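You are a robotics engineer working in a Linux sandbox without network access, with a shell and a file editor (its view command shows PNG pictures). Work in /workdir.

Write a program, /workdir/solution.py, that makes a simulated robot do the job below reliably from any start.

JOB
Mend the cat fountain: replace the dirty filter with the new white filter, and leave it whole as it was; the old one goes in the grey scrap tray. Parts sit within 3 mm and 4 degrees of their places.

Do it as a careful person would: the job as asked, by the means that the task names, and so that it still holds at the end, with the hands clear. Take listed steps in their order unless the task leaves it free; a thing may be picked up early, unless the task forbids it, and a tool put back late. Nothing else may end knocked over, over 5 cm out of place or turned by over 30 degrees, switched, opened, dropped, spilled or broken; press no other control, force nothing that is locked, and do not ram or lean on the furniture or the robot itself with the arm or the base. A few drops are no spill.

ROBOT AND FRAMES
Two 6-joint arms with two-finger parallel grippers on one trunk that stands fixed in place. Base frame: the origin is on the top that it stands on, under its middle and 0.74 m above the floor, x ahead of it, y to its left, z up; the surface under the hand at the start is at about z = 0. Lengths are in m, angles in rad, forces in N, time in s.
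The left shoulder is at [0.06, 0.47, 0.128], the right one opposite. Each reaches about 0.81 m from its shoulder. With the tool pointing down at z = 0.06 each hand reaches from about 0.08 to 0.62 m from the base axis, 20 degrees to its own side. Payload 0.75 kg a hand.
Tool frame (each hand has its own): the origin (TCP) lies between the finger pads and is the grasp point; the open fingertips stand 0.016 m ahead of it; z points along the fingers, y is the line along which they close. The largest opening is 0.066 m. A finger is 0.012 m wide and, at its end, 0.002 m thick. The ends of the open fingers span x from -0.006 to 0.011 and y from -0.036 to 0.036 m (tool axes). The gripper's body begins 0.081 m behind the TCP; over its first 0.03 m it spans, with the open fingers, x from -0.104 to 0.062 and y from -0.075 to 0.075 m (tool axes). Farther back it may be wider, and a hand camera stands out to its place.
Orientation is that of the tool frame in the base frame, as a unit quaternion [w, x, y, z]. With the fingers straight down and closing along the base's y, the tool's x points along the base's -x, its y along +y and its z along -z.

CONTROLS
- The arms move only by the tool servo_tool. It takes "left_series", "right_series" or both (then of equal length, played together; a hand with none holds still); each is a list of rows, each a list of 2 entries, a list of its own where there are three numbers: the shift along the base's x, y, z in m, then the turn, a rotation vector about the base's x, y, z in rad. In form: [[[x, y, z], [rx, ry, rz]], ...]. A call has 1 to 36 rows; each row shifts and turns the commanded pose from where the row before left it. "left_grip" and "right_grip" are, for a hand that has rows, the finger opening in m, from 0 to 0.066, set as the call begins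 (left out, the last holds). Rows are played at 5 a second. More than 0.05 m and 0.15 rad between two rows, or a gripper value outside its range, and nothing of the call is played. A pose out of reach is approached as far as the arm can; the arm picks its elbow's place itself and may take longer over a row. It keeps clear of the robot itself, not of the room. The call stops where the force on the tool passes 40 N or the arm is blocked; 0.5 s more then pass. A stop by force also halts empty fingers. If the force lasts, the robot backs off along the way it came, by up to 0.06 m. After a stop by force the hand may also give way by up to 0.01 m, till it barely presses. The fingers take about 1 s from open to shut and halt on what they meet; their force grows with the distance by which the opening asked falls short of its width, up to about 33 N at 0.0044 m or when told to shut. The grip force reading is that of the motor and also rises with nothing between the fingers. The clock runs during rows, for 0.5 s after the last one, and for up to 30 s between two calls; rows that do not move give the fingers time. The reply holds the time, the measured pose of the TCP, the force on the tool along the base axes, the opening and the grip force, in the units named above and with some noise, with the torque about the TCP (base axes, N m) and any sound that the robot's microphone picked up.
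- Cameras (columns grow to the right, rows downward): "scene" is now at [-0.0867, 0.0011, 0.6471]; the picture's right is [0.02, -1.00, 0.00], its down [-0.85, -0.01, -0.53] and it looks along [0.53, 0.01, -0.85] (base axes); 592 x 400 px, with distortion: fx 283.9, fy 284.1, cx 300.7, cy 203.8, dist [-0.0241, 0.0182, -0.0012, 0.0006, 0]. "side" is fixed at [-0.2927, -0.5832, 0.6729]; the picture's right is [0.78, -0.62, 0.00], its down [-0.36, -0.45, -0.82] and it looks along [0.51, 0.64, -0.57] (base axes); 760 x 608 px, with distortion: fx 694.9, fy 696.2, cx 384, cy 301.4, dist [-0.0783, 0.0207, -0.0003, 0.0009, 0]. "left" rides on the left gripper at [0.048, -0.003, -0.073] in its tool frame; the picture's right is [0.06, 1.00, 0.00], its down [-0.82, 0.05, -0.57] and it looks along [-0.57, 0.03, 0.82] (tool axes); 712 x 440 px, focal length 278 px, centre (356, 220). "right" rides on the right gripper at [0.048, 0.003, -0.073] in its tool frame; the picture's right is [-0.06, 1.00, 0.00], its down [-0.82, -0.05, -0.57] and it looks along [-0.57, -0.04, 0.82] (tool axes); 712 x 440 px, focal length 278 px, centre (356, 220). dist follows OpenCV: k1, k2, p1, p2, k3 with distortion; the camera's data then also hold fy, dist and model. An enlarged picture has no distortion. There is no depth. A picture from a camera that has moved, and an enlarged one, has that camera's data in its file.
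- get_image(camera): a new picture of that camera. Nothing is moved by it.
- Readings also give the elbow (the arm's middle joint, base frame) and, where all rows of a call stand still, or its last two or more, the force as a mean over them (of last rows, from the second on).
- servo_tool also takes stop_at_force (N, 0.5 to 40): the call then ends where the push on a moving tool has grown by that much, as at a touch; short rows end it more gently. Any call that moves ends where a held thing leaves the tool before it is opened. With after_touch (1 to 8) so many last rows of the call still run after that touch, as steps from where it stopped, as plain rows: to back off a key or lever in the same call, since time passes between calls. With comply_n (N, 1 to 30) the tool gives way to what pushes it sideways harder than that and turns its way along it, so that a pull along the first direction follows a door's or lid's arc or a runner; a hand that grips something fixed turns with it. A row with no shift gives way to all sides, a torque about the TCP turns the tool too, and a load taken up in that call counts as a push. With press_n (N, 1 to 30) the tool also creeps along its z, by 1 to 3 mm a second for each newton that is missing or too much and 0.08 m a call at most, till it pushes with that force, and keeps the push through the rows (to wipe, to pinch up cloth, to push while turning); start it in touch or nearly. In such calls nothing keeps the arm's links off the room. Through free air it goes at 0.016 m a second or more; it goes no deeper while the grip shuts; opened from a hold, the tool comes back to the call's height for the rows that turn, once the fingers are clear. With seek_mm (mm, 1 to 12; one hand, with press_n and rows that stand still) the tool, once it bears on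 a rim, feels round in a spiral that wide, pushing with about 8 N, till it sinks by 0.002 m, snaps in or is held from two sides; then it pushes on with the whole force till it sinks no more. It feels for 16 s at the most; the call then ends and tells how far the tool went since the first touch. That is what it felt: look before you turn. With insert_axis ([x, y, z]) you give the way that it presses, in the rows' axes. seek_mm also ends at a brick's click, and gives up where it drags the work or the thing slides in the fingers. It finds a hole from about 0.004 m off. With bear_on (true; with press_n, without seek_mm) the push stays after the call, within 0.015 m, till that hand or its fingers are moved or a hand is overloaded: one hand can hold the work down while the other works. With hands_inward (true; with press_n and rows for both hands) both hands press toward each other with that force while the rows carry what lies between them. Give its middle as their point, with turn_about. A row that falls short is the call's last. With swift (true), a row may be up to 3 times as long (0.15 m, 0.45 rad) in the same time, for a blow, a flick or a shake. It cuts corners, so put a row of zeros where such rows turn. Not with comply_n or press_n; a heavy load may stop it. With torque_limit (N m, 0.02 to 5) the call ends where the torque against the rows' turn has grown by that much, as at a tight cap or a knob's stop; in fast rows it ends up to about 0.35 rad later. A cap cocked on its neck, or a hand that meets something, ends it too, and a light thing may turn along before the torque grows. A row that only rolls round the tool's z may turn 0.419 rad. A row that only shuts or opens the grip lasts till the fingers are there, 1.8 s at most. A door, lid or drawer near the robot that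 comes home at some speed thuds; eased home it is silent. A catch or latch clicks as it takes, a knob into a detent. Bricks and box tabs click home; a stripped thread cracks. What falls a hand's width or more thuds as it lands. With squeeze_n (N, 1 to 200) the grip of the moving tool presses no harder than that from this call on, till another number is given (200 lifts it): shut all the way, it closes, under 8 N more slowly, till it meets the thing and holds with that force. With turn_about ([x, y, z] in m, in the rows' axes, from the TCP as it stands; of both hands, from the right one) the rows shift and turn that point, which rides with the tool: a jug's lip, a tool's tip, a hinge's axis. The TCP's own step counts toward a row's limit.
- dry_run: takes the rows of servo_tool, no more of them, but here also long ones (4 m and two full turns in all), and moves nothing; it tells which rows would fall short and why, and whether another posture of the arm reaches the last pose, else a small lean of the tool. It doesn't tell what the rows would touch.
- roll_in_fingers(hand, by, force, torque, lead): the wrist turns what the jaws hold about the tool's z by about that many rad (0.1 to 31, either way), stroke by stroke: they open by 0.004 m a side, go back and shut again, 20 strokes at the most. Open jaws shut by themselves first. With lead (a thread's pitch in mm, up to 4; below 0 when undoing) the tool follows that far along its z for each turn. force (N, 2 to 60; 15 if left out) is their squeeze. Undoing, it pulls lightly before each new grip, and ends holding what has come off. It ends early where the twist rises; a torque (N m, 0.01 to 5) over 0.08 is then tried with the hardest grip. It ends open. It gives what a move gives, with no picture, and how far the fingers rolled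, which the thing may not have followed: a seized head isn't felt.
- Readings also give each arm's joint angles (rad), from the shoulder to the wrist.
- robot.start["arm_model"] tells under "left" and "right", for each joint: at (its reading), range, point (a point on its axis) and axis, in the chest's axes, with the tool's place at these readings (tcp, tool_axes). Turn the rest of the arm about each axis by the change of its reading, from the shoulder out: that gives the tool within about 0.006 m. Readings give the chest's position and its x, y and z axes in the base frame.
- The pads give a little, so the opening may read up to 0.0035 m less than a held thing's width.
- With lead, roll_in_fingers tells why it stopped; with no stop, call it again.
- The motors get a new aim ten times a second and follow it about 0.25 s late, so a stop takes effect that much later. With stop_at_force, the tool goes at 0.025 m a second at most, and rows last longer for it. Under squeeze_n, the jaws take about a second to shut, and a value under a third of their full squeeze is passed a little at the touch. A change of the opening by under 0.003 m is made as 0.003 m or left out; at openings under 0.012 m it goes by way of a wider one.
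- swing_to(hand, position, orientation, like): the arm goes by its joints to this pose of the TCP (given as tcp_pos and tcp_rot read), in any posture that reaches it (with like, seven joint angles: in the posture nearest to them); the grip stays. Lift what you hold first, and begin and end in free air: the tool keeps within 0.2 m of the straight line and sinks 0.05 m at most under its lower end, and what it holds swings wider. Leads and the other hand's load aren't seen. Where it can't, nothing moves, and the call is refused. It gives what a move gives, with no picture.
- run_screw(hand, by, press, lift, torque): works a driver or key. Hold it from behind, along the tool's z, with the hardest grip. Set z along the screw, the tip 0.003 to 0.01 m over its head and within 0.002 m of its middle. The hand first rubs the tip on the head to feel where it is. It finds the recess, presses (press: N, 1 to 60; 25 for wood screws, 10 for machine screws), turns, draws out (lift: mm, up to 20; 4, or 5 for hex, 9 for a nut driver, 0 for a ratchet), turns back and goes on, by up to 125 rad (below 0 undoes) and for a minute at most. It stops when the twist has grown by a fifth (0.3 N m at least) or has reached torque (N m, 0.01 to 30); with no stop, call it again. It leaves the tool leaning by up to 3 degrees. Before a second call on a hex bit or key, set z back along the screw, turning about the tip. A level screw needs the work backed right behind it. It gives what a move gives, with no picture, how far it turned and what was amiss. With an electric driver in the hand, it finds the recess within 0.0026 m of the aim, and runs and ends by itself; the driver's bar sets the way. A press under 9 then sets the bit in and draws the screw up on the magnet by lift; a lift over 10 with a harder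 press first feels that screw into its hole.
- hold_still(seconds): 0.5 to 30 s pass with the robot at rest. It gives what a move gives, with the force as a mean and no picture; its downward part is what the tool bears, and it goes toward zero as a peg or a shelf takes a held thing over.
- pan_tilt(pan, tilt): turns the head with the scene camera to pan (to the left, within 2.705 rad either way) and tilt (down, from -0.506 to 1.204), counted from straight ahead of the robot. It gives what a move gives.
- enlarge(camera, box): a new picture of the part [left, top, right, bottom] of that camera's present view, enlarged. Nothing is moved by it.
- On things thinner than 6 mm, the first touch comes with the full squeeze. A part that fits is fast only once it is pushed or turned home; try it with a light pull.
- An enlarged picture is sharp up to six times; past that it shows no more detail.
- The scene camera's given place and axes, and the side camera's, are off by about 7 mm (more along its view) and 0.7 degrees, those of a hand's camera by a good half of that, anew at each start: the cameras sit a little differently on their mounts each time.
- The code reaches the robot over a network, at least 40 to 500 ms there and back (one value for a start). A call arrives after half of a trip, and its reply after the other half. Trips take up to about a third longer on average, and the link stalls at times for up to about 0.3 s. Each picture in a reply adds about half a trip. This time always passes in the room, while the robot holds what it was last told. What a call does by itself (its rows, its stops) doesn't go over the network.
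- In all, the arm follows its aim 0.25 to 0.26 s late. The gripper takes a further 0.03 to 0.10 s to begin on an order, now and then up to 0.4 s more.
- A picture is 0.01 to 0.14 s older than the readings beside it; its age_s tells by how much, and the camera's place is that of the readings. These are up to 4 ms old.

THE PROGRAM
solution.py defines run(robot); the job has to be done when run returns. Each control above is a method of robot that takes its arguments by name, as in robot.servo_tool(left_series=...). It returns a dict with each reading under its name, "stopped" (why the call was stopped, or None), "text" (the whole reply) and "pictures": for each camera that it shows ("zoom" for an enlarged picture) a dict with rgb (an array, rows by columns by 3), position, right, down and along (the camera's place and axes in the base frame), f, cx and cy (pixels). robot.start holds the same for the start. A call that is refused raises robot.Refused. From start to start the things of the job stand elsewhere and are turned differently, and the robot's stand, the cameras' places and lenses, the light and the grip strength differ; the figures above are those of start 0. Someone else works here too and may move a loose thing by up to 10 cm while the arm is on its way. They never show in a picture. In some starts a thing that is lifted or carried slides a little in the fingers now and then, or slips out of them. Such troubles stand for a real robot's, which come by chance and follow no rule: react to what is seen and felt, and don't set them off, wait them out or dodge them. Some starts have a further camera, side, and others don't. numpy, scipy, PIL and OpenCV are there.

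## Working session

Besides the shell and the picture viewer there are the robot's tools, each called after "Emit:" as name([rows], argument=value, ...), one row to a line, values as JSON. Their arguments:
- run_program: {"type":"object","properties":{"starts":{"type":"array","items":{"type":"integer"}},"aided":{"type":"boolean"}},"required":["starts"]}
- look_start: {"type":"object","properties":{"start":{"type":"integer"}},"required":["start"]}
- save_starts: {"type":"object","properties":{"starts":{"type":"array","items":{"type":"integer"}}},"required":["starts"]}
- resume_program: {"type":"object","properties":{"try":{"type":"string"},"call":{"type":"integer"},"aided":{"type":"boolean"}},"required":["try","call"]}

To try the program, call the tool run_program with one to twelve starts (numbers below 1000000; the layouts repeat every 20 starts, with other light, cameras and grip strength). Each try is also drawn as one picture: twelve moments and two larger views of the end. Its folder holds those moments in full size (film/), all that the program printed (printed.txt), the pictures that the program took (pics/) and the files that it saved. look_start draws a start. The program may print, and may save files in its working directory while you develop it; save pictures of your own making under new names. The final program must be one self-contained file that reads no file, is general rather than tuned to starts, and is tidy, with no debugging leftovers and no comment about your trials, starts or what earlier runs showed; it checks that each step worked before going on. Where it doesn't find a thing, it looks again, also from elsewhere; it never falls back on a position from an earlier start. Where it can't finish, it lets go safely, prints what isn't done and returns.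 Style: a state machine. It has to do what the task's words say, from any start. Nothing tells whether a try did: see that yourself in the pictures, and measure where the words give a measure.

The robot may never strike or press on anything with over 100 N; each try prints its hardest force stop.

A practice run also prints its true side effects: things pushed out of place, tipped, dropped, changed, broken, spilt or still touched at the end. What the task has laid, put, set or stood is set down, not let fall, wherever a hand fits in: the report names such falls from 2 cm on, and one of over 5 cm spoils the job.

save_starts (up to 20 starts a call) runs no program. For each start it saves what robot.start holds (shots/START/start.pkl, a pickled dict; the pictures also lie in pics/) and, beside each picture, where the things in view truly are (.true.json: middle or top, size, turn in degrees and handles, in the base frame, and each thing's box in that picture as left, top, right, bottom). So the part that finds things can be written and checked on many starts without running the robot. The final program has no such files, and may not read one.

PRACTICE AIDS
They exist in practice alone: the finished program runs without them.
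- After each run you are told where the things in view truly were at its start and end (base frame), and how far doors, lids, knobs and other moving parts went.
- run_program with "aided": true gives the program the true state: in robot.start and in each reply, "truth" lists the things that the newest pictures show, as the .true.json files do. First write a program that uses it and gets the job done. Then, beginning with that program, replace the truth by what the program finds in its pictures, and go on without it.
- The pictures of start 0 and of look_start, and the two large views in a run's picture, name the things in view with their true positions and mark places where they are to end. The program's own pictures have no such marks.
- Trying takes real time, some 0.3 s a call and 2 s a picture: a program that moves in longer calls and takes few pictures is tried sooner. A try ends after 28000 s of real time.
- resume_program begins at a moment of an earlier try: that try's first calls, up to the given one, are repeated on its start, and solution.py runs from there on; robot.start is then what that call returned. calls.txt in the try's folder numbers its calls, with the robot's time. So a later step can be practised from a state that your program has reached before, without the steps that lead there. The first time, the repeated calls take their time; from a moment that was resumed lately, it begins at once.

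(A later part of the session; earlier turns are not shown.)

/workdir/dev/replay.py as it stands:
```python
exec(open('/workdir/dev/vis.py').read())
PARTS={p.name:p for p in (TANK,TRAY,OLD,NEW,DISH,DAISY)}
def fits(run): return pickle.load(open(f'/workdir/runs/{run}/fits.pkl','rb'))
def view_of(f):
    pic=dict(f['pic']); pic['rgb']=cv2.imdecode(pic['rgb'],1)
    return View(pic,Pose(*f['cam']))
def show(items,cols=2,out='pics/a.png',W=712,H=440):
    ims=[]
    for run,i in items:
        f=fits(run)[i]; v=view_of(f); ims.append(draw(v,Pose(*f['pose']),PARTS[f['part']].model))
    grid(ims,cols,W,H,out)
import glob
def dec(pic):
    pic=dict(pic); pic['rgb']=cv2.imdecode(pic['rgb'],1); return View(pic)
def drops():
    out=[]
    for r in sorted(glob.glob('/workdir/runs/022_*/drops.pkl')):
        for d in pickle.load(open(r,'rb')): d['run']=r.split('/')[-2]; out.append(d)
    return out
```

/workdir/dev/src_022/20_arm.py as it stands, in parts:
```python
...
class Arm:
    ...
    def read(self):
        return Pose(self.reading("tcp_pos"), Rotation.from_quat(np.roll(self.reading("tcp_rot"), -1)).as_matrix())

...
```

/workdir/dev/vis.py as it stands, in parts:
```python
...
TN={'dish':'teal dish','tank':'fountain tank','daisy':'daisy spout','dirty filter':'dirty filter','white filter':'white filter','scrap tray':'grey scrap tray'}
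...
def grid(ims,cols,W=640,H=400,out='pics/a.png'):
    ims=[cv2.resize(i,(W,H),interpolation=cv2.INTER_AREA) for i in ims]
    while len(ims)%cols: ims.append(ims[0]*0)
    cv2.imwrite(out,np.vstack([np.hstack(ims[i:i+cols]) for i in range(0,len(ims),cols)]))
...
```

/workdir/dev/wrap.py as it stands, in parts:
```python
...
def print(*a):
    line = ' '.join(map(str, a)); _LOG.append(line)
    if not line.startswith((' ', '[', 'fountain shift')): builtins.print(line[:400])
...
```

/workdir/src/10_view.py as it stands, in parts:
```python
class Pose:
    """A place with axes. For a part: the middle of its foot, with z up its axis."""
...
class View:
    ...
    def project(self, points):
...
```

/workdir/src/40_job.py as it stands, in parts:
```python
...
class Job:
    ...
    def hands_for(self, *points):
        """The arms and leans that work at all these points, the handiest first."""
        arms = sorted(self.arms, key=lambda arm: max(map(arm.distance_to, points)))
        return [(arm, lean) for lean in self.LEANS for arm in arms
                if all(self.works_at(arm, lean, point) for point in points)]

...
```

```bash
cd /workdir; for s in 12 3 5 6; do echo "== $s"; grep -E "INJECT|ASLANT|\] (PLAN|TAKE|TRACE)|: " runs/023_start$s/log.txt | cut -c1-230 | head -48; done
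```

```text
== 12
[8s #13] PLAN daisy left lean 15 swerve 0 open 0.066 daisy (220.0 151.0 117.0) y-93 t0
[45s #34] TAKE daisy left lean 15 swerve 0 open 0.066 daisy (220.0 151.0 117.0) y-93 t0
INJECT daisy carry 0.91 from (73.3 222.7 162.1)
PARK: injected drop
[108s #72] TRACE daisy left lean 15 swerve 0 open 0.066 daisy (244.0 303.0 2.0) y-157 t12
    #73 fit13 ASLANT daisy mid (73.3 222.7 10.0) sh 0.01 n 1 at (86.0 223.2 3.0) axis [0.4217 0.5804 0.6967] tilt 45.8 daisy (244.0 303.0 2.0) y-157 t12 0.7s
    #74 fit14 ASLANT daisy mid (219.3 302.7 15.0) sh 0.87 n 73 at (245.8 303.1 -8.7) axis [ 0.1697 -0.1302  0.9769] tilt 12.4 daisy (244.0 303.0 2.0) y-157 t12 0.7s
[108s #74] PLAN daisy left lean 15 swerve 0 open 0.066 daisy (244.0 303.0 2.0) y-157 t12
[108s #74] TAKE daisy left lean 15 swerve 0 open 0.066 daisy (244.0 303.0 2.0) y-157 t12
[179s #117] PLAN dish left lean 15 swerve 0 open 0.0659 dish (220.0 151.0 81.0) y-93 t0
[179s #117] TAKE dish left lean 15 swerve 0 open 0.0659 dish (220.0 151.0 81.0) y-93 t0
INJECT dish carry 0.08 from (226.6 174.4 160.5)
PARK: injected drop
[219s #143] TRACE dish left lean 15 swerve 0 open 0.0657 dish (260.0 209.0 88.0) y-86 t26
    #144 fit28 ASLANT dish mid (226.6 174.4 13.0) sh 0.20 n 62 at (228.6 153.7 60.2) axis [ 0.0258 -0.0957  0.9951] tilt 5.7 dish (260.0 209.0 88.0) y-86 t26 0.7s
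    #145 fit29 ASLANT dish mid (252.6 200.4 105.0) sh 0.90 n 273 at (261.9 201.6 77.5) axis [0.2145 0.3802 0.8997] tilt 25.9 dish (260.0 209.0 88.0) y-86 t26 0.8s
[219s #145] PLAN dish left lean 15 swerve 0 open 0.0657 dish (260.0 209.0 88.0) y-86 t26
[219s #145] TAKE dish left lean 15 swerve -15 open 0.0657 dish (260.0 209.0 88.0) y-86 t26
[288s #190] PLAN dirty filter left lean 15 swerve -15 open 0.0659 dirty (220.0 152.0 53.5) y-93 t0
[288s #190] TAKE dirty filter left lean 6 swerve 0 open 0.0659 dirty (220.0 152.0 53.5) y-93 t0
[358s #239] PLAN dirty filter left lean 6 swerve 0 open 0.0657 dirty (345.0 20.0 0.5) y-85 t0
[376s #250] TAKE dirty filter right lean 15 swerve 0 open 0.066 dirty (345.0 20.0 0.5) y-85 t0
INJECT dirty filter carry 0.82 from (295.7 -137.4 162.5)
SCRAP: injected drop
[423s #277] TRACE dirty filter right lean 15 swerve 0 open 0.066 dirty (295.0 -157.0 4.5) y-119 t0
    #278 fit58 ASLANT dirty mid (295.7 -137.4 9.0) sh 0.96 n 226 at (301.0 -158.0 -8.7) axis [-0.0008  0.0004  1.    ] tilt 0.1 dirty (295.0 -157.0 4.5) y-119 t0 1.4s
[423s #278] PLAN dirty filter right lean 15 swerve 0 open 0.066 dirty (295.0 -157.0 4.5) y-119 t0
[436s #285] TAKE dirty filter right lean 15 swerve 0 open 0.066 dirty (295.0 -157.0 4.5) y-119 t0
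[501s #334] PLAN white filter right lean 15 swerve 0 open 0.0656 white (184.0 350.0 0.5) y-106 t0
[514s #341] TAKE white filter left lean 6 swerve 0 open 0.0657 white (184.0 350.0 0.5) y-106 t0
[603s #407] PLAN dish left lean 6 swerve 0 open 0.066 dish (351.0 429.0 0.0) y-29 t0
[614s #413] TAKE dish left lean 15 swerve 0 open 0.066 dish (351.0 429.0 0.0) y-29 t0
[687s #464] PLAN daisy left lean 15 swerve 0 open 0.0657 daisy (61.0 231.0 0.0) y157 t0
[700s #471] TAKE daisy left lean 15 swerve 0 open 0.0657 daisy (61.0 231.0 0.0) y157 t0
INJECT daisy carry 0.34 from (108.3 201.0 160.1)
FIT: injected drop
[744s #498] TRACE daisy left lean 15 swerve 0 open 0.0658 daisy (9.0 258.0 0.0) y45 t0
    #499 fit108 ASLANT daisy mid (108.3 201.0 10.0) sh 0.14 n 12 at (135.2 194.0 22.5) axis [ 0.0991 -0.1309  0.9864] tilt 9.5 daisy (9.0 258.0 0.0) y45 t0 0.7s
    #500 fit109 ASLANT daisy mid (8.3 251.0 15.0) sh 0.99 n 83 at (14.1 255.3 -9.0) axis [-0.0013 -0.0045  1.    ] tilt 0.3 daisy (9.0 258.0 0.0) y45 t0 0.9s
[744s #500] PLAN daisy left lean 15 swerve 0 open 0.0658 daisy (9.0 258.0 0.0) y45 t0
[763s #507] TAKE daisy left lean 15 swerve 0 open 0.0658 daisy (9.0 258.0 0.0) y45 t0
== 3
[8s #10] PLAN daisy left lean 15 swerve 0 open 0.0659 daisy (187.0 108.0 117.0) y-99 t0
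[44s #30] TAKE daisy left lean 15 swerve 0 open 0.0659 daisy (187.0 108.0 117.0) y-99 t0
INJECT daisy carry 0.43 from (136.5 155.9 160.5)
PARK: injected drop
[108s #68] TRACE daisy left lean 15 swerve 0 open 0.0656 daisy (135.0 149.0 92.0) y-118 t0
    #69 fit10 ASLANT daisy mid (136.5 155.9 10.0) sh 0.25 n 21 at (156.7 152.5 27.2) axis [0.4972 0.5156 0.6978] tilt 45.7 daisy (135.0 149.0 92.0) y-118 t0 0.7s
    #70 fit11 ASLANT daisy mid (144.5 151.9 105.0) sh 0.99 n 83 at (140.9 149.8 103.3) axis [-0.0121  0.0001  0.9999] tilt 0.7 daisy (135.0 149.0 92.0) y-118 t0 0.7s
[108s #70] PLAN daisy left lean 15 swerve 0 open 0.0656 daisy (135.0 149.0 92.0) y-118 t0
[108s #70] TAKE daisy left lean 15 swerve 0 open 0.0656 daisy (135.0 149.0 92.0) y-118 t0
[181s #115] PLAN dish left lean 15 swerve 0 open 0.0659 dish (187.0 109.0 81.0) y-99 t0
[181s #115] TAKE dish left lean 15 swerve 0 open 0.0659 dish (187.0 109.0 81.0) y-99 t0
[254s #162] PLAN dirty filter left lean 15 swerve 0 open 0.0659 dirty (188.0 109.0 53.5) y-99 t0
[268s #169] TAKE dirty filter right lean 22 swerve 0 open 0.0659 dirty (188.0 109.0 53.5) y-99 t0
[344s #221] PLAN white filter right lean 22 swerve 0 open 0.0658 white (288.0 334.0 0.5) y-92 t0
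[359s #228] TAKE white filter left lean 15 swerve 0 open 0.0659 white (288.0 334.0 0.5) y-92 t0
INJECT white filter lift from (292.5 333.3 62.3)
LIFT: injected drop
[401s #254] TRACE white filter left lean 15 swerve 0 open 0.0659 white (290.0 339.0 0.5) y-92 t0
    #255 fit50 ASLANT white mid (292.5 333.3 8.0) sh 0.95 n 225 at (299.9 340.1 11.2) axis [-0.0103 -0.0003  0.9999] tilt 0.6 white (290.0 339.0 0.5) y-92 t0 1.3s
[401s #255] PLAN white filter left lean 15 swerve 0 open 0.0659 white (290.0 339.0 0.5) y-92 t0
[415s #262] TAKE white filter left lean 15 swerve 0 open 0.0659 white (290.0 339.0 0.5) y-92 t0
[497s #319] PLAN dish left lean 15 swerve 0 open 0.0659 dish (422.0 489.0 0.0) y-24 t0
[510s #325] TAKE dish left lean 15 swerve 0 open 0.0659 dish (422.0 489.0 0.0) y-24 t0
INJECT dish carry 0.77 from (246.4 200.2 158.5)
FIT: injected drop
[562s #352] TRACE dish left lean 15 swerve 0 open 0.0659 dish (274.0 214.0 44.0) y-67 t38
    #353 fit71 ASLANT dish mid (246.4 200.2 13.0) sh 0.15 n 46 at (246.6 208.9 13.5) axis [ 0.6087 -0.2164  0.7633] tilt 40.2 dish (274.0 214.0 44.0) y-67 t38 0.8s
    #354 fit72 ASLANT dish mid (314.4 232.2 15.0) sh 0.79 n 241 at (276.1 206.7 58.1) axis [0.3882 0.4732 0.7908] tilt 37.7 dish (274.0 214.0 44.0) y-67 t38 0.8s
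[562s #354] PLAN dish left lean 15 swerve 0 open 0.0659 dish (274.0 214.0 44.0) y-67 t38
[562s #354] TAKE dish left lean 15 swerve 0 open 0.0659 dish (274.0 214.0 44.0) y-67 t38
[636s #400] PLAN dish left lean 15 swerve 0 open 0.0658 dish (301.0 417.0 0.0) y-30 t0
[649s #406] TAKE dish left lean 15 swerve 0 open 0.0658 dish (301.0 417.0 0.0) y-30 t0
[726s #457] PLAN daisy left lean 15 swerve 0 open 0.0659 daisy (55.0 217.0 0.0) y-131 t0
[740s #464] TAKE daisy left lean 15 swerve 0 open 0.0659 daisy (55.0 217.0 0.0) y-131 t0
INJECT daisy lift from (62.6 213.0 98.7)
LIFT: injected drop
[785s #490] TRACE daisy left lean 15 swerve 0 open 0.0656 daisy (154.0 232.0 0.0) y136 t180
    #491 fit101 ASLANT daisy mid (62.6 213.0 10.0) sh 0.00 n 0 at (52.2 190.5 28.0) axis [0.4217 0.5804 0.6967] tilt 45.8 daisy (154.0 232.0 0.0) y136 t180 0.9s
    #492 fit102 ASLANT daisy mid (148.6 221.0 60.0) sh 0.69 n 58 at (160.9 232.3 23.2) axis [-0.0011  0.0003  1.    ] tilt 0.1 daisy (154.0 232.0 0.0) y136 t180 1.0s
[785s #492] PLAN daisy left lean 15 swerve 0 open 0.0656 daisy (154.0 232.0 0.0) y136 t180
[806s #499] TAKE daisy left lean 15 swerve 0 open 0.0656 daisy (154.0 232.0 0.0) y136 t180
TAKE: the daisy is not in the fingers
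[843s #521] TRACE daisy left lean 15 swerve 0 open 0.0659 daisy (155.0 233.0 0.0) y137 t180
    #522 fit107 ASLANT daisy mid (158.0 232.0 10.0) sh 0.67 n 56 at (163.1 233.8 21.6) axis [-0.0056  0.      1.    ] tilt 0.3 daisy (155.0 233.0 0.0) y137 t180 0.9s
    #523 fit108 ASLANT daisy mid (148.0 222.0 60.0) sh 0.68 n 57 at (162.6 233.3 22.7) axis [-0.006  0.003  1.   ] tilt 0.4 daisy (155.0 233.0 0.0) y137 t180 0.9s
[843s #523] PLAN daisy left lean 15 swerve 0 open 0.0659 daisy (155.0 233.0 0.0) y137 t180
[863s #530] TAKE daisy left lean 15 swerve 0 open 0.0659 daisy (155.0 233.0 0.0) y137 t180
TAKE: the daisy is not in the fingers
== 5
[12s #10] PLAN daisy left lean 15 swerve 0 open 0.066 daisy (312.0 -1.0 117.0) y-92 t0
[45s #32] TAKE daisy right lean 15 swerve 0 open 0.066 daisy (312.0 -1.0 117.0) y-92 t0
INJECT daisy carry 0.48 from (242.5 -57.8 162.2)
PARK: injected drop
[109s #72] TRACE daisy right lean 15 swerve 0 open 0.066 daisy (19.0 -89.0 0.0) y-67 t180
    #73 fit11 ASLANT daisy mid (242.5 -57.8 10.0) sh 0.20 n 17 at (263.5 -63.0 2.8) axis [0.5451 0.7129 0.4412] tilt 63.8 daisy (19.0 -89.0 0.0) y-67 t180 0.8s
    #74 fit12 ASLANT daisy mid (22.5 -85.8 15.0) sh 0.73 n 61 at (18.8 -83.5 24.9) axis [ 0.0104 -0.0171  0.9998] tilt 1.1 daisy (19.0 -89.0 0.0) y-67 t180 0.7s
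[109s #74] PLAN daisy right lean 15 swerve 0 open 0.066 daisy (19.0 -89.0 0.0) y-67 t180
[109s #74] TAKE daisy right lean 15 swerve 0 open 0.066 daisy (19.0 -89.0 0.0) y-67 t180
TAKE: the daisy is not in the fingers
[154s #95] TRACE daisy right lean 15 swerve 0 open 0.0658 daisy (20.0 -88.0 0.0) y-66 t180
    #96 fit15 ASLANT daisy mid (22.3 -89.5 10.0) sh 0.73 n 61 at (19.5 -83.4 25.1) axis [ 0.0084 -0.0223  0.9997] tilt 1.4 daisy (20.0 -88.0 0.0) y-66 t180 0.7s
[154s #96] PLAN daisy right lean 15 swerve 0 open 0.0658 daisy (20.0 -88.0 0.0) y-66 t180
[154s #96] TAKE daisy right lean 15 swerve 0 open 0.0658 daisy (20.0 -88.0 0.0) y-66 t180
TAKE: the daisy is not in the fingers
[193s #117] TRACE daisy right lean 15 swerve 0 open 0.0658 daisy (21.0 -88.0 0.0) y-65 t180
    #118 fit18 ASLANT daisy mid (23.5 -90.8 10.0) sh 0.74 n 62 at (20.7 -83.1 25.3) axis [ 0.0083 -0.022   0.9997] tilt 1.3 daisy (21.0 -88.0 0.0) y-65 t180 0.6s
[193s #118] PLAN daisy right lean 15 swerve 0 open 0.0658 daisy (21.0 -88.0 0.0) y-65 t180
[193s #118] TAKE daisy right lean 15 swerve 0 open 0.0658 daisy (21.0 -88.0 0.0) y-65 t180
TAKE: the daisy is not in the fingers
[232s #139] TRACE daisy right lean 15 swerve 0 open 0.0657 daisy (20.0 -88.0 0.0) y-65 t180
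    #140 fit21 ASLANT daisy mid (23.4 -90.1 10.0) sh 0.73 n 61 at (19.6 -83.4 25.2) axis [ 0.014  -0.0146  0.9998] tilt 1.2 daisy (20.0 -88.0 0.0) y-65 t180 0.7s
[232s #140] PLAN daisy right lean 15 swerve 0 open 0.0657 daisy (20.0 -88.0 0.0) y-65 t180
[232s #140] TAKE daisy right lean 15 swerve 0 open 0.0657 daisy (20.0 -88.0 0.0) y-65 t180
TAKE: the daisy is not in the fingers
[270s #161] TRACE daisy right lean 15 swerve 0 open 0.0657 daisy (20.0 -87.0 0.0) y-64 t180
    #162 fit24 ASLANT daisy mid (23.0 -89.4 10.0) sh 0.71 n 60 at (19.9 -82.5 25.2) axis [ 0.0142 -0.0161  0.9998] tilt 1.2 daisy (20.0 -87.0 0.0) y-64 t180 0.7s
[270s #162] PLAN daisy right lean 15 swerve 0 open 0.0657 daisy (20.0 -87.0 0.0) y-64 t180
[270s #162] TAKE daisy right lean 15 swerve 0 open 0.0657 daisy (20.0 -87.0 0.0) y-64 t180
TAKE: the daisy is not in the fingers
[310s #183] TRACE daisy right lean 15 swerve 0 open 0.0657 daisy (21.0 -87.0 0.0) y-64 t180
    #184 fit27 ASLANT daisy mid (23.7 -89.1 10.0) sh 0.73 n 61 at (20.8 -82.1 25.1) axis [ 0.0146 -0.0172  0.9997] tilt 1.3 daisy (21.0 -87.0 0.0) y-64 t180 0.8s
[310s #184] PLAN daisy right lean 15 swerve 0 open 0.0657 daisy (21.0 -87.0 0.0) y-64 t180
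[310s #184] TAKE daisy right lean 15 swerve 0 open 0.0657 daisy (21.0 -87.0 0.0) y-64 t180
TAKE: the daisy is not in the fingers
[349s #205] TRACE daisy right lean 15 swerve 0 open 0.0657 daisy (22.0 -87.0 0.0) y-63 t180
    #206 fit30 ASLANT daisy mid (24.7 -87.8 10.0) sh 0.73 n 61 at (21.5 -81.8 25.2) axis [ 0.0102 -0.0227  0.9997] tilt 1.4 daisy (22.0 -87.0 0.0) y-63 t180 0.8s
[349s #206] PLAN daisy right lean 15 swerve 0 open 0.0657 daisy (22.0 -87.0 0.0) y-63 t180
[349s #206] TAKE daisy right lean 15 swerve 0 open 0.0657 daisy (22.0 -87.0 0.0) y-63 t180
TAKE: the daisy is not in the fingers
[388s #227] TRACE daisy right lean 15 swerve 0 open 0.0657 daisy (21.0 -86.0 0.0) y-62 t180
    #228 fit33 ASLANT daisy mid (25.1 -86.4 10.0) sh 0.73 n 61 at (20.9 -81.2 25.2) axis [ 0.015  -0.0146  0.9998] tilt 1.2 daisy (21.0 -86.0 0.0) y-62 t180 0.7s
[388s #228] PLAN daisy right lean 15 swerve 0 open 0.0657 daisy (21.0 -86.0 0.0) y-62 t180
[388s #228] TAKE daisy right lean 15 swerve 0 open 0.0657 daisy (21.0 -86.0 0.0) y-62 t180
TAKE: the daisy is not in the fingers
[428s #249] TRACE daisy right lean 15 swerve 0 open 0.0657 daisy (21.0 -86.0 0.0) y-63 t180
    #250 fit36 ASLANT daisy mid (23.7 -87.9 10.0) sh 0.71 n 60 at (20.4 -81.5 25.2) axis [ 0.0141 -0.0171  0.9998] tilt 1.3 daisy (21.0 -86.0 0.0) y-63 t180 0.8s
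[428s #250] PLAN daisy right lean 15 swerve 0 open 0.0657 daisy (21.0 -86.0 0.0) y-63 t180
== 6
[8s #10] PLAN daisy left lean 15 swerve 0 open 0.066 daisy (257.0 85.0 117.0) y-89 t0
[38s #27] TAKE daisy right lean 15 swerve 0 open 0.066 daisy (257.0 85.0 117.0) y-89 t0
INJECT daisy carry 0.80 from (176.6 -58.5 170.2)
PARK: injected drop
[107s #65] TRACE daisy right lean 15 swerve 0 open 0.0657 daisy (179.0 -68.0 0.0) y-97 t0
    #66 fit10 ASLANT daisy mid (176.6 -58.5 10.0) sh 0.99 n 83 at (185.0 -80.2 -4.9) axis [0.0044 0.0103 0.9999] tilt 0.6 daisy (179.0 -68.0 0.0) y-97 t0 0.6s
[107s #66] PLAN daisy right lean 15 swerve 0 open 0.0657 daisy (179.0 -68.0 0.0) y-97 t0
[107s #66] TAKE daisy right lean 15 swerve 0 open 0.0657 daisy (179.0 -68.0 0.0) y-97 t0
[179s #110] PLAN dish right lean 15 swerve 0 open 0.066 dish (257.0 85.0 81.0) y-89 t0
[179s #110] TAKE dish left lean 15 swerve 0 open 0.066 dish (257.0 85.0 81.0) y-89 t0
[248s #156] PLAN dirty filter left lean 15 swerve 0 open 0.0657 dirty (257.0 85.0 53.5) y-88 t0
[272s #171] TAKE dirty filter right lean 15 swerve 0 open 0.066 dirty (257.0 85.0 53.5) y-88 t0
    #191 STOPPED stopped in row 8 (right hand): the held thing left the tool; the commanded pose is now the measured one
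LIFT: the right arm stopped in row 8 (right hand): the held thing left the tool; the commanded pose is now the measured one
[318s #197] TRACE dirty filter right lean 15 swerve 0 open 0.066 dirty (257.0 85.0 53.5) y-84 t0
    #198 fit37 ASLANT dirty mid (252.5 94.8 9.0) sh 0.77 n 181 at (265.2 73.6 43.9) axis [0.0041 0.0122 0.9999] tilt 0.7 dirty (257.0 85.0 53.5) y-84 t0 1.2s
[318s #198] PLAN dirty filter right lean 15 swerve 0 open 0.066 dirty (257.0 85.0 53.5) y-84 t0
[338s #209] TAKE dirty filter right lean 15 swerve 0 open 0.066 dirty (257.0 85.0 53.5) y-84 t0
[414s #261] PLAN white filter right lean 15 swerve 0 open 0.0657 white (330.0 322.0 0.5) y-82 t0
[429s #268] TAKE white filter left lean 15 swerve 0 open 0.0657 white (330.0 322.0 0.5) y-82 t0
INJECT white filter carry 0.89 from (263.9 108.3 154.5)
FIT: injected drop
[479s #295] TRACE white filter left lean 15 swerve 0 open 0.066 white (241.0 123.0 93.5) y-95 t47
    #296 fit59 ASLANT white mid (263.9 108.3 8.0) sh 0.55 n 122 at (260.2 102.3 80.5) axis [-0.2967  0.6819  0.6686] tilt 48.0 white (241.0 123.0 93.5) y-95 t47 1.0s
    #297 fit60 ASLANT white mid (229.9 92.3 105.0) sh 0.52 n 123 at (252.0 102.6 90.2) axis [-0.263   0.6502  0.7128] tilt 44.5 white (241.0 123.0 93.5) y-95 t47 0.9s
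    #298 fit61 ASLANT white mid (319.9 110.3 15.0) sh 0.38 n 89 at (291.3 116.1 27.3) axis [-0.3012  0.4901  0.818 ] tilt 35.1 white (241.0 123.0 93.5) y-95 t47 0.9s
    #299 fit62 ASLANT white mid (289.9 62.3 105.0) sh 0.33 n 79 at (289.6 52.0 72.6) axis [ 0.2206 -0.3509  0.91  ] tilt 24.5 white (241.0 123.0 93.5) y-95 t47 0.9s
    #300 fit63 ASLANT white mid (349.9 134.3 15.0) sh 0.35 n 83 at (316.9 113.0 6.9) axis [-0.3883  0.6194  0.6823] tilt 47.0 white (241.0 123.0 93.5) y-95 t47 1.0s
    #301 fit64 ASLANT white mid (235.9 116.3 60.0) sh 0.47 n 110 at (251.2 102.6 91.3) axis [-0.2587  0.6474  0.7169] tilt 44.2 white (241.0 123.0 93.5) y-95 t47 1.0s
[479s #301] PLAN white filter left lean 15 swerve 0 open 0.066 white (241.0 123.0 93.5) y-95 t47
[479s #301] TAKE white filter left lean -25 swerve 0 open 0.066 white (241.0 123.0 93.5) y-95 t47
[559s #348] PLAN white filter left lean -25 swerve 0 open 0.066 white (301.0 270.0 0.5) y-64 t0
[574s #355] TAKE white filter left lean 15 swerve 0 open 0.066 white (301.0 270.0 0.5) y-64 t0
[656s #412] PLAN dish left lean 15 swerve 0 open 0.066 dish (79.0 186.0 0.0) y-123 t0
[669s #418] TAKE dish left lean 15 swerve 0 open 0.066 dish (79.0 186.0 0.0) y-123 t0
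    #435 STOPPED stopped in row 6 (left hand): the held thing left the tool; the commanded pose is now the measured one
LIFT: the left arm stopped in row 6 (left hand): the held thing left the tool; the commanded pose is now the measured one
[711s #442] TRACE dish left lean 15 swerve 0 open 0.066 dish (78.0 185.0 0.0) y-122 t0
    #443 fit95 ASLANT dish mid (77.8 185.3 13.0) sh 0.91 n 276 at (86.0 173.6 -10.1) axis [0.0044 0.0127 0.9999] tilt 0.8 dish (78.0 185.0 0.0) y-122 t0 0.9s
[711s #443] PLAN dish left lean 15 swerve 0 open 0.066 dish (78.0 185.0 0.0) y-122 t0
[723s #449] TAKE dish left lean 15 swerve 0 open 0.066 dish (78.0 185.0 0.0) y-122 t0
[797s #500] PLAN daisy left lean 15 swerve 0 open 0.0657 daisy (303.0 -443.0 0.0) y-158 t0
[813s #507] TAKE daisy right lean 15 swerve 0 open 0.0657 daisy (303.0 -443.0 0.0) y-158 t0
```

View /workdir/runs/023_start12/film.png

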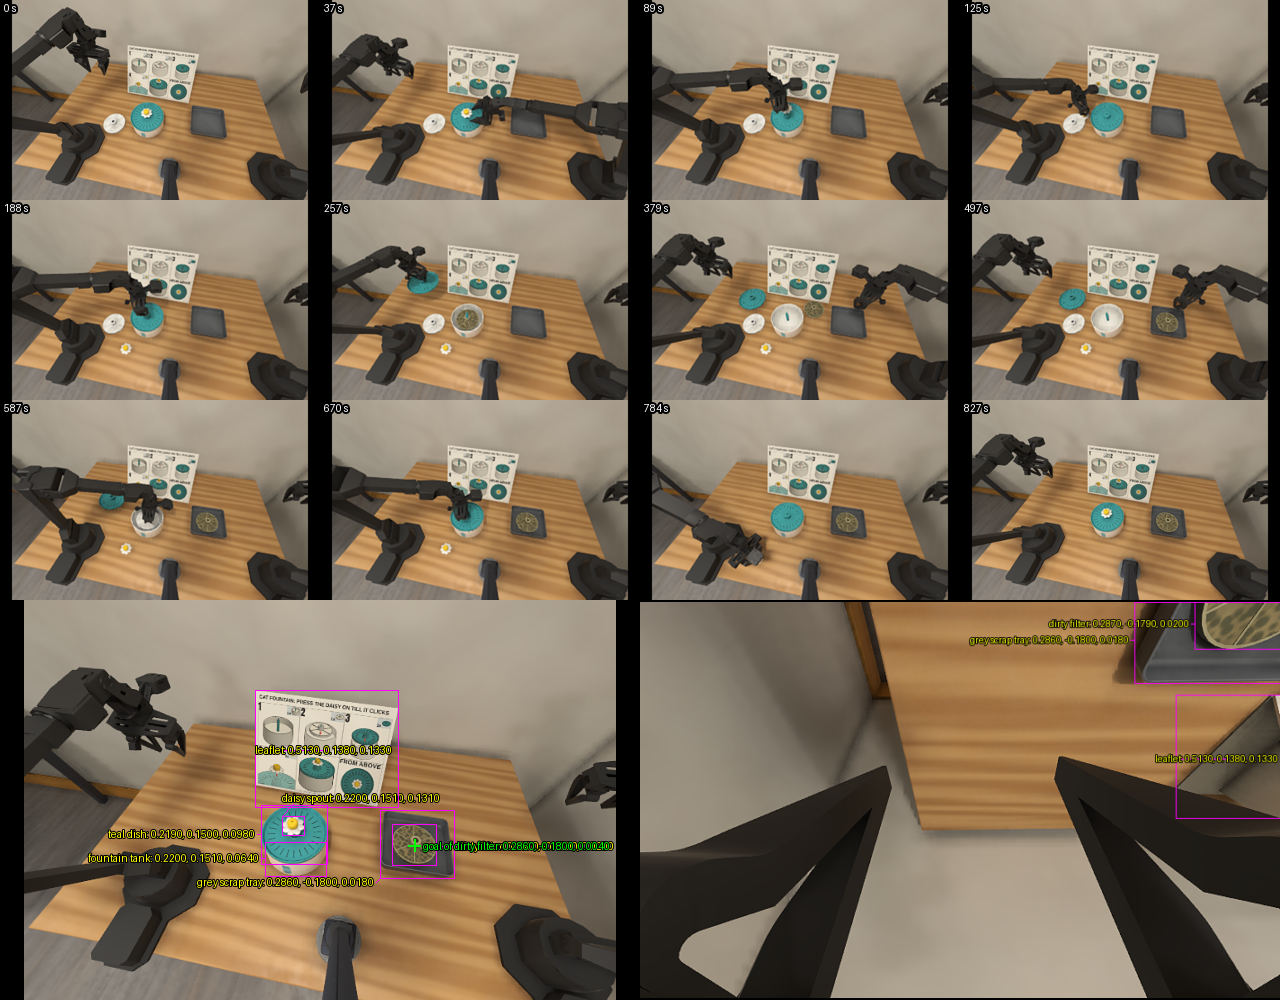

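```bash
cd /workdir; cat dev/vis.py; python3 - <<'EOF'
exec(open('dev/replay.py').read())
for d in sorted(drops(),key=lambda d:(d['part'],d['d'])):
    t=d['truth'][TN[d['part']]]; tank=d['places']['tank'][0]
    print(d['part'][:5],f"d {d['d']:.3f} dist {np.linalg.norm(np.array(t['centre'][:2])-tank[:2]):.3f} z {t['centre'][2]:.3f} tilt {t['tilt']}", end=' || ')
print()
F=fits('023_start5')
ims=[]
for i in (12,13,14):
    v=view_of(F[i]); ims.append(np.clip(v.rgb,0,255).astype(np.uint8))
F=fits('023_start3')
for i in (102,104,105):
    v=view_of(F[i]); ims.append(np.clip(v.rgb,0,255).astype(np.uint8))
grid(ims,3,640,400,'pics/a.png')
EOF
grep -n "dirty" runs/023_start12/log.txt | sed -n '/SCRAP/,$p' | tail -22 | cut -c1-200; grep -h "left the tool" runs/0{17,19,20}_*/log.txt | grep -v STOPPED | cut -c1-60
```

```text
import sys,pickle,glob,json,os,time
for f in ('00_head','10_view','12_parts'): exec(open(f'/workdir/src/{f}.py').read())
np.set_printoptions(precision=4,suppress=True,linewidth=200)
def load(run): return pickle.load(open(f'/workdir/runs/{run}/data.pkl','rb'))
def tr(d,name):
    for t in d['truth'] or []:
        if t['name']==name: return t
TN={'dish':'teal dish','tank':'fountain tank','daisy':'daisy spout','dirty filter':'dirty filter','white filter':'white filter','scrap tray':'grey scrap tray'}
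def tpose(d,part):
    t=tr(d,TN[part.name]); return Pose([*t['centre'][:2],t['foot_top_z'][0]],turn(UP*np.radians(t['yaw']+(90 if part is TRAY else 0))))
def draw(view,pose,model,im=None,S=2,span=3):
    if im is None: im=cv2.resize(view.rgb.astype(np.uint8)[:,:,::-1].copy(),None,fx=S,fy=S,interpolation=cv2.INTER_CUBIC)
    for e in model(pose.local(view.camera.pos)):
        px=view.project(pose(e.points))
        for p in px[view.unhidden(px)]: cv2.circle(im,tuple(((p+0.5)*S-0.5).round().astype(int)),1,(0,0,255),-1)
        P,n,px,_=find_edges(view,pose,e,span)
        for p in px: cv2.circle(im,tuple(((p+0.5)*S-0.5).round().astype(int)),1,(0,255,0),-1)
    return im
def grid(ims,cols,W=640,H=400,out='pics/a.png'):
    ims=[cv2.resize(i,(W,H),interpolation=cv2.INTER_AREA) for i in ims]
    while len(ims)%cols: ims.append(ims[0]*0)
    cv2.imwrite(out,np.vstack([np.hstack(ims[i:i+cols]) for i in range(0,len(ims),cols)]))
def toolpose(st,h): return Pose(st[h+'_tcp_pos'],Rotation.from_quat(np.roll(st[h+'_tcp_rot'],-1)).as_matrix())
daisy d 0.022 dist 0.025 z 0.109 tilt 29 || daisy d 0.035 dist 0.040 z 0.109 tilt 29 || daisy d 0.037 dist 0.044 z 0.109 tilt 29 || daisy d 0.042 dist 0.047 z 0.109 tilt 28 || daisy d 0.054 dist 0.055 z 0.108 tilt 24 || daisy d 0.058 dist 0.046 z 0.106 tilt 0 || daisy d 0.074 dist 0.072 z 0.106 tilt 0 || daisy d 0.095 dist 0.150 z 0.019 tilt 131 || daisy d 0.101 dist 0.151 z 0.014 tilt 0 || daisy d 0.106 dist 0.121 z 0.014 tilt 180 || daisy d 0.109 dist 0.177 z 0.014 tilt 180 || daisy d 0.121 dist 0.125 z 0.014 tilt 180 || dirty d 0.083 dist 0.181 z 0.016 tilt 179 || dirty d 0.086 dist 0.164 z 0.019 tilt 162 || dirty d 0.090 dist 0.212 z 0.016 tilt 180 || dirty d 0.095 dist 0.110 z 0.061 tilt 63 || dirty d 0.110 dist 0.131 z 0.055 tilt 46 || dirty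 d 0.115 dist 0.114 z 0.062 tilt 73 || dirty d 0.135 dist 0.186 z 0.016 tilt 0 || dirty d 0.141 dist 0.146 z 0.016 tilt 0 || dish d 0.039 dist 0.072 z 0.105 tilt 26 || dish d 0.055 dist 0.067 z 0.106 tilt 26 || dish d 0.064 dist 0.185 z 0.017 tilt 0 || dish d 0.077 dist 0.135 z 0.061 tilt 38 || dish d 0.082 dist 0.125 z 0.062 tilt 38 || dish d 0.084 dist 0.139 z 0.060 tilt 36 || dish d 0.087 dist 0.191 z 0.017 tilt 0 || dish d 0.093 dist 0.148 z 0.060 tilt 36 || dish d 0.114 dist 0.145 z 0.060 tilt 36 || dish d 0.153 dist 0.164 z 0.058 tilt 35 || dish d 0.175 dist 0.182 z 0.023 tilt 5 || white d 0.014 dist 0.044 z 0.109 tilt 47 || white d 0.048 dist 0.164 z 0.016 tilt 0 || white d 0.077 dist 0.234 z 0.016 tilt 180 || white d 0.109 dist 0.287 z 0.016 tilt 180 || white d 0.132 dist 0.159 z 0.016 tilt 0 || 
240:    #309 sunk right off (-0.2 -0.1 -0.7) ang [ 0.1 -0.2  0.1] dirty (285.0 -180.0 44.5) y-120 t1 | tank (220.0 151.0 0.5) y-93 t0
241:        step #310 z 71.9 off (-0.9 -0.5 -0.1) F [-1.1, -1.2, 1.1] dirty (285.0 -181.0 40.5) y-120 t1
242:        step #311 z 66.9 off (1.1 -0.4 1.1) F [0.6, 0.4, 2.9] dirty (286.0 -181.0 36.5) y-120 t1
243:        step #312 z 61.9 off (-0.5 1.0 0.3) F [0.1, 1.2, 2.6] dirty (285.0 -179.0 30.5) y-120 t1
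244:        step #313 z 56.9 off (-0.9 0.7 0.3) F [-0.3, 0.9, 2.5] dirty (285.0 -180.0 25.5) y-120 t1
245:        step #314 z 51.9 off (-0.9 0.7 0.4) F [-0.3, 0.5, 1.9] dirty (285.0 -180.0 20.5) y-120 t1
246:        step #315 z 47.9 off (-0.7 -0.0 -0.4) F [0.3, 0.7, 2.9] dirty (285.0 -181.0 16.5) y-120 t1
247:        step #316 z 44.9 off (-0.6 0.2 -0.1) F [-0.8, -0.7, 1.6] dirty (286.0 -181.0 13.5) y-120 t1
248:        step #317 z 41.9 off (-0.5 -0.0 0.2) F [0.4, 0.1, 2.0] dirty (286.0 -181.0 10.5) y-120 t1
249:        step #318 z 38.9 off (-0.3 0.2 1.3) F [0.9, 0.4, 1.8] dirty (286.0 -180.0 8.5) y-120 t1
250:        step #319 z 35.9 off (-0.4 0.4 0.7) F [-1.0, 0.3, 3.8] dirty (286.0 -181.0 4.5) y-120 t1
251:        step #320 z 32.9 off (0.3 1.6 3.0) F [-0.2, 0.3, 7.3] dirty (287.0 -180.0 4.5) y-120 t0
252:        step #321 z 29.9 off (0.7 2.1 5.8) F [-1.7, -2.4, 15.7] dirty (287.0 -179.0 4.5) y-120 t0
253:    #321 feel right reached 0.8 off (0.7 2.1 0.8) F [-1.7, -2.4, 15.7] dirty (287.0 -179.0 4.5) y-120 t0 | tank (220.0 151.0 0.5) y-93 t0
254:[494s #325] SURVEY dirty filter right lean 15 swerve 0 open 0.0656 dirty (287.0 -179.0 4.5) y-120 t0
257:    #331 fit69 scene dirty d0.03 sh 0.95 n 225 at (293.3 -180.3 -8.8) yaw 1 tilt 0.1 vsguess (8.5 -6.3 -8.8) err (6.3 -1.3 -13.3) 0.0s
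261:[501s #334] CHOOSE dirty filter right lean 15 swerve 0 open 0.0656 dirty (287.0 -179.0 4.5) y-120 t0
315:    #405 fit86 scene dirty d0.03 sh 0.97 n 230 at (293.2 -180.3 -8.8) yaw 1 tilt 0.1 vsguess (5.0 -2.6 -8.8) err (6.2 -1.3 -13.3) 0.0s
362:    #463 fit100 scene dirty d0.03 sh 0.96 n 227 at (293.1 -180.3 -8.6) yaw 1 tilt 0.1 vsguess (5.0 -2.6 -8.6) err (6.1 -1.3 -13.1) 0.1s
432:    #552 fit121 scene dirty d0.03 sh 0.97 n 229 at (293.1 -180.3 -8.6) yaw 1 tilt 0.0 vsguess (5.0 -2.5 -8.6) err (6.1 -1.3 -13.1) 0.1s
434:The fountain is whole with the white filter in it, and the dirty one is in the scrap tray.
436:  tank (220.0 151.0 0.5) y-93 t0 | white (220.0 151.0 53.5) y-133 t0 | dish (219.0 150.0 81.0) y-93 t0 | daisy (220.0 151.0 117.0) y88 t0 | dirty (287.0 -179.0 4.5) y-120 t0 | scrap (286.0 -180.0 
LIFT: the right arm stopped in row 7 (right hand): the held 
SCRAP: the right arm stopped in row 5 (right hand): the held
LIFT: the right arm stopped in row 7 (right hand): the held 
LIFT: the left arm stopped in row 5 (left hand): the held th
LIFT: the right arm stopped in row 10 (right hand): the held
```

View /workdir/pics/a.png

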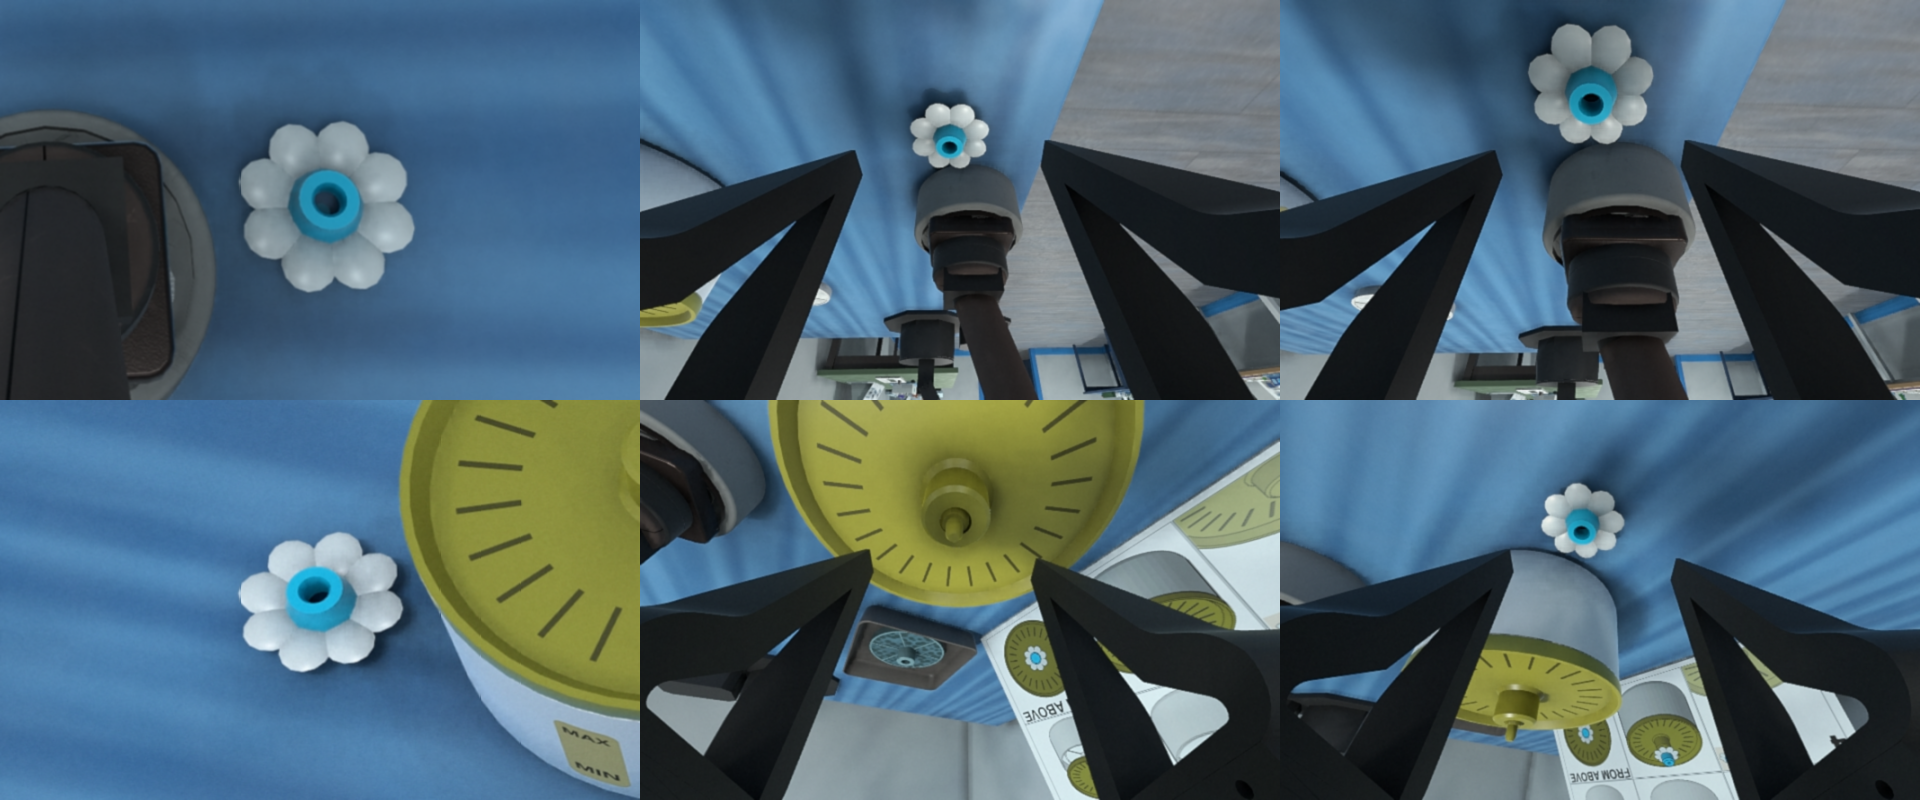

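```bash
cd /workdir; ls runs/020_start10; cat dev/slides.py; for f in runs/0{16,17,19,20,23}_*/log.txt; do grep -B2 -A6 "STOPPED.*left the tool" $f | grep -E "^\[|STOPPED" | cut -c1-130 | sed "s|^|${f:5:12} |"; done; python3 dev/slides.py 016 017 019 020 023 2>&1 | tail -40
```

```text
calls.txt
film
film.png
fits.pkl
log.txt
pics
printed.txt
solution.py
import glob,re,sys
import numpy as np
for f in sorted(sum((glob.glob(f'runs/{p}_*/log.txt') for p in sys.argv[1:]),[])):
    L=open(f).read().split('\n'); st=''; out=[]; n=0
    for l in L:
        m=re.match(r'\[(\d+)s.*?\] (\w+) (\w+)',l)
        if m: st=m.group(2)+':'+m.group(3); n+=m.group(2)=='LIFT'
        m=re.search(r'hand \w+ d0.012 .*tilt (\S+) vsguess \((.*?)\)',l)
        if m and not st.startswith('TAKE'):
            v=np.array(m.group(2).split(),float)
            if np.linalg.norm(v)>2.5 or float(m.group(1))>3: out.append(f'{st} {v} t{m.group(1)}')
        if 'STOPPED' in l: out.append(st+' SLIP '+l.split('stopped in ')[-1][:7])
        if 'not where it was' in l: out.append('MOVED '+l[10:16])
    print(f.split('/')[1],n,out)
020_start10/ [236s #165] LIFT dirty filter right lean 15 open 0.0286 dirty (242.0 -20.0 53.5) y-76 t0
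020_start10/     #166 STOPPED stopped in row 7 (right hand): the held thing left the tool; the commanded pose is now the measured one
020_start10/ [239s #166] RECOVER dirty filter right lean 15 open 0.0 dirty (242.0 -20.0 53.5) y-80 t0
020_start10/ [245s #170] SURVEY dirty filter right lean 15 open 0.0658 dirty (242.0 -20.0 53.5) y-80 t0
020_start10/ [252s #173] TRACE dirty filter right lean 15 open 0.0658 dirty (242.0 -20.0 53.5) y-80 t0
020_start10/ [312s #231] SCRAP dirty filter right lean 15 open 0.028 dirty (243.0 -18.0 153.5) y-81 t0
020_start10/     #232 STOPPED stopped in row 5 (right hand): the held thing left the tool; the commanded pose is now the measured one
020_start10/ [314s #232] RECOVER dirty filter right lean 15 open 0.0 dirty (224.0 -133.0 46.5) y-31 t64
020_start10/ [320s #236] SURVEY dirty filter right lean 15 open 0.0658 dirty (227.0 -136.0 44.5) y-30 t63
020_start10/ [324s #238] TRACE dirty filter right lean 15 open 0.0658 dirty (227.0 -136.0 44.5) y-30 t63
020_start2/l [259s #162] LIFT dirty filter right lean 15 open 0.0276 dirty (287.0 13.0 53.5) y-100 t0
020_start2/l     #163 STOPPED stopped in row 7 (right hand): the held thing left the tool; the commanded pose is now the measured one
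020_start2/l [262s #163] RECOVER dirty filter right lean 15 open 0.0076 dirty (287.0 10.0 53.5) y-91 t0
020_start2/l [268s #167] SURVEY dirty filter right lean 15 open 0.066 dirty (287.0 11.0 53.5) y-91 t0
020_start2/l [276s #170] TRACE dirty filter right lean 15 open 0.066 dirty (287.0 11.0 53.5) y-91 t0
020_start2/l [571s #369] LIFT dish left lean 15 open 0.0328 dish (173.0 218.0 0.0) y-115 t0
020_start2/l     #370 STOPPED stopped in row 5 (left hand): the held thing left the tool; the commanded pose is now the measured one
020_start2/l [574s #370] RECOVER dish left lean 15 open 0.0 dish (174.0 218.0 0.0) y-116 t0
020_start2/l [580s #374] SURVEY dish left lean 15 open 0.066 dish (174.0 218.0 0.0) y-116 t0
020_start2/l [586s #377] TRACE dish left lean 15 open 0.066 dish (174.0 218.0 0.0) y-116 t0
020_start2/l [586s #378] SURVEY dish left lean 15 open 0.066 dish (174.0 218.0 0.0) y-116 t0
020_start8/l [252s #165] LIFT dirty filter right lean 15 open 0.0272 dirty (217.0 -116.0 53.5) y-87 t0
020_start8/l     #166 STOPPED stopped in row 10 (right hand): the held thing left the tool; the commanded pose is now the measured one
020_start8/l [255s #166] RECOVER dirty filter right lean 15 open 0.0 dirty (216.0 -115.0 53.5) y-89 t0
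020_start8/l [261s #170] SURVEY dirty filter right lean 15 open 0.066 dirty (216.0 -115.0 53.5) y-89 t0
020_start8/l [266s #172] TRACE dirty filter right lean 15 open 0.066 dirty (216.0 -115.0 53.5) y-89 t0
023_start6/l [302s #190] LIFT dirty filter right lean 15 swerve 0 open 0.0273 dirty (256.0 86.0 53.5) y-88 t0
023_start6/l     #191 STOPPED stopped in row 8 (right hand): the held thing left the tool; the commanded pose is now the measured one
023_start6/l [305s #191] RECOVER dirty filter right lean 15 swerve 0 open 0.0 dirty (257.0 85.0 53.5) y-84 t0
023_start6/l [311s #195] SURVEY dirty filter right lean 15 swerve 0 open 0.066 dirty (257.0 85.0 53.5) y-84 t0
023_start6/l [318s #197] TRACE dirty filter right lean 15 swerve 0 open 0.066 dirty (257.0 85.0 53.5) y-84 t0
023_start6/l [318s #198] PLAN dirty filter right lean 15 swerve 0 open 0.066 dirty (257.0 85.0 53.5) y-84 t0
023_start6/l     #435 STOPPED stopped in row 6 (left hand): the held thing left the tool; the commanded pose is now the measured one
023_start6/l [696s #435] RECOVER dish left lean 15 swerve 0 open 0.0 dish (78.0 185.0 0.0) y-122 t0
023_start6/l [703s #439] SURVEY dish left lean 15 swerve 0 open 0.066 dish (78.0 185.0 0.0) y-122 t0
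023_start6/l [711s #442] TRACE dish left lean 15 swerve 0 open 0.066 dish (78.0 185.0 0.0) y-122 t0
023_start6/l [711s #443] PLAN dish left lean 15 swerve 0 open 0.066 dish (78.0 185.0 0.0) y-122 t0
017_start1 4 ['FIT:white [-0.4  0.4 -6.6] t1.4', 'MOVED dish i']
017_start2 0 ['UNCLIP:daisy SLIP row 8 (']
017_start3 6 ['PARK:dish [-2.4 -1.3 -0.7] t1.0', 'LIFT:dirty [ 1.6 -0.8 -3.4] t0.1', 'LIFT:daisy [1.6 2.1 0.3] t1.3']
017_start4 4 ['LIFT:dish [1.9 1.5 2.7] t0.8']
017_start5 6 ['LIFT:dirty [0.5 1.2 2.6] t0.1']
017_start7 0 ['UNCLIP:daisy SLIP row 3 (']
017_start8 2 ['PARK:daisy [ 0.  -1.6 -1.5] t4.8']
017_start9 7 []
019_start1 3 ['PARK:dish [-0.1 -0.1 -6.4] t1.7']
019_start2 19 ['LIFT:daisy [0.1 0.2 0.7] t3.5', 'PARK:daisy [ 0.2 -0.1 -9. ] t2.0']
019_start4 6 []
019_start7 6 []
020_start10 4 ['LIFT:dirty SLIP row 7 (', 'SCRAP:dirty SLIP row 5 (']
020_start11 6 []
020_start12 4 []
020_start13 6 ['LIFT:daisy [0.4 0.6 1.5] t4.6']
020_start14 6 ['SCRAP:dirty [-0.6  0.2 -4. ] t2.1', 'LIFT:white [  0.5  -0.4 -12.9] t1.7']
020_start15 6 ['PARK:daisy [ 0.4  0.4 -2.8] t2.5']
020_start16 6 []
020_start17 6 ['MOVED dish i']
020_start18 6 []
020_start19 6 []
020_start2 8 ['LIFT:dirty SLIP row 7 (', 'SCRAP:dirty [ 0.1  0.3 -5.6] t2.3', 'MOVED dish i', 'LIFT:dish SLIP row 5 (']
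020_start8 7 ['LIFT:dirty SLIP row 10 ']
023_start12 11 ['LIFT:daisy [ 0.2 -0.3  0.4] t3.3', 'LIFT:daisy [-0.2 -0.3  0. ] t12.9', 'LIFT:dish [ 0.1  0.  -0. ] t25.0', 'LIFT:white [ 2.5 -3.6  0.7] t12.4']
023_start3 8 ['LIFT:dish [ 0.2  0.1 -0.1] t39.2', 'PARK:dish [-0.7 -0.5 -2.7] t0.2', 'MOVED daisy ']
023_start5 1 []
023_start6 10 ['LIFT:daisy [0.2 0.2 0.1] t4.6', 'PARK:daisy [ 0.8 -0.3 -2.9] t1.5', 'LIFT:dirty SLIP row 8 (', 'LIFT:white [-0.   0.5  0.1] t46.9', 'TAKE:dish SLIP row 6 (', 'FIT:daisy [-1.8 -6.3  1.4] t3.1', 'FIT:daisy [-1.2 -0.1 -7.8] t10.4']grep: runs/016_*/log.txt: No such file or directory
```

```bash
cd /workdir; python3 - <<'EOF'
exec(open('dev/replay.py').read())
ims=[]
for d in drops():
    t=d['truth'][TN[d['part']]]
    if t['tilt']>100:
        im=dec(d['zoom']).rgb.astype(np.uint8)[:,:,::-1].copy(); cv2.putText(im,f"{d['run']} {t['tilt']}",(5,20),0,0.7,(0,0,255),2); ims.append(im)
F=fits('023_start5')
for i in (14,):
    v=view_of(F[i]); c=v.project(Pose(*F[i]['pose']).pos).astype(int); im=v.rgb.astype(np.uint8)[:,:,::-1]
    ims.append(cv2.resize(im[max(c[1]-80,0):c[1]+80,c[0]-120:c[0]+120],None,fx=3,fy=3,interpolation=cv2.INTER_CUBIC))
# the daisy in the fingers, upright
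for f in fits('023_start6'):
    if f['part']=='daisy' and f['distance']==0.012:
        v=view_of(f); c=v.project(Pose(*f['pose']).pos).astype(int); im=v.rgb.astype(np.uint8)[:,:,::-1]
        ims.append(cv2.resize(im[max(c[1]-100,0):c[1]+100,c[0]-150:c[0]+150],None,fx=3,fy=3,interpolation=cv2.INTER_CUBIC)); break
grid(ims,4,480,324,'pics/a.png')
EOF
```

```text
(no output)
```

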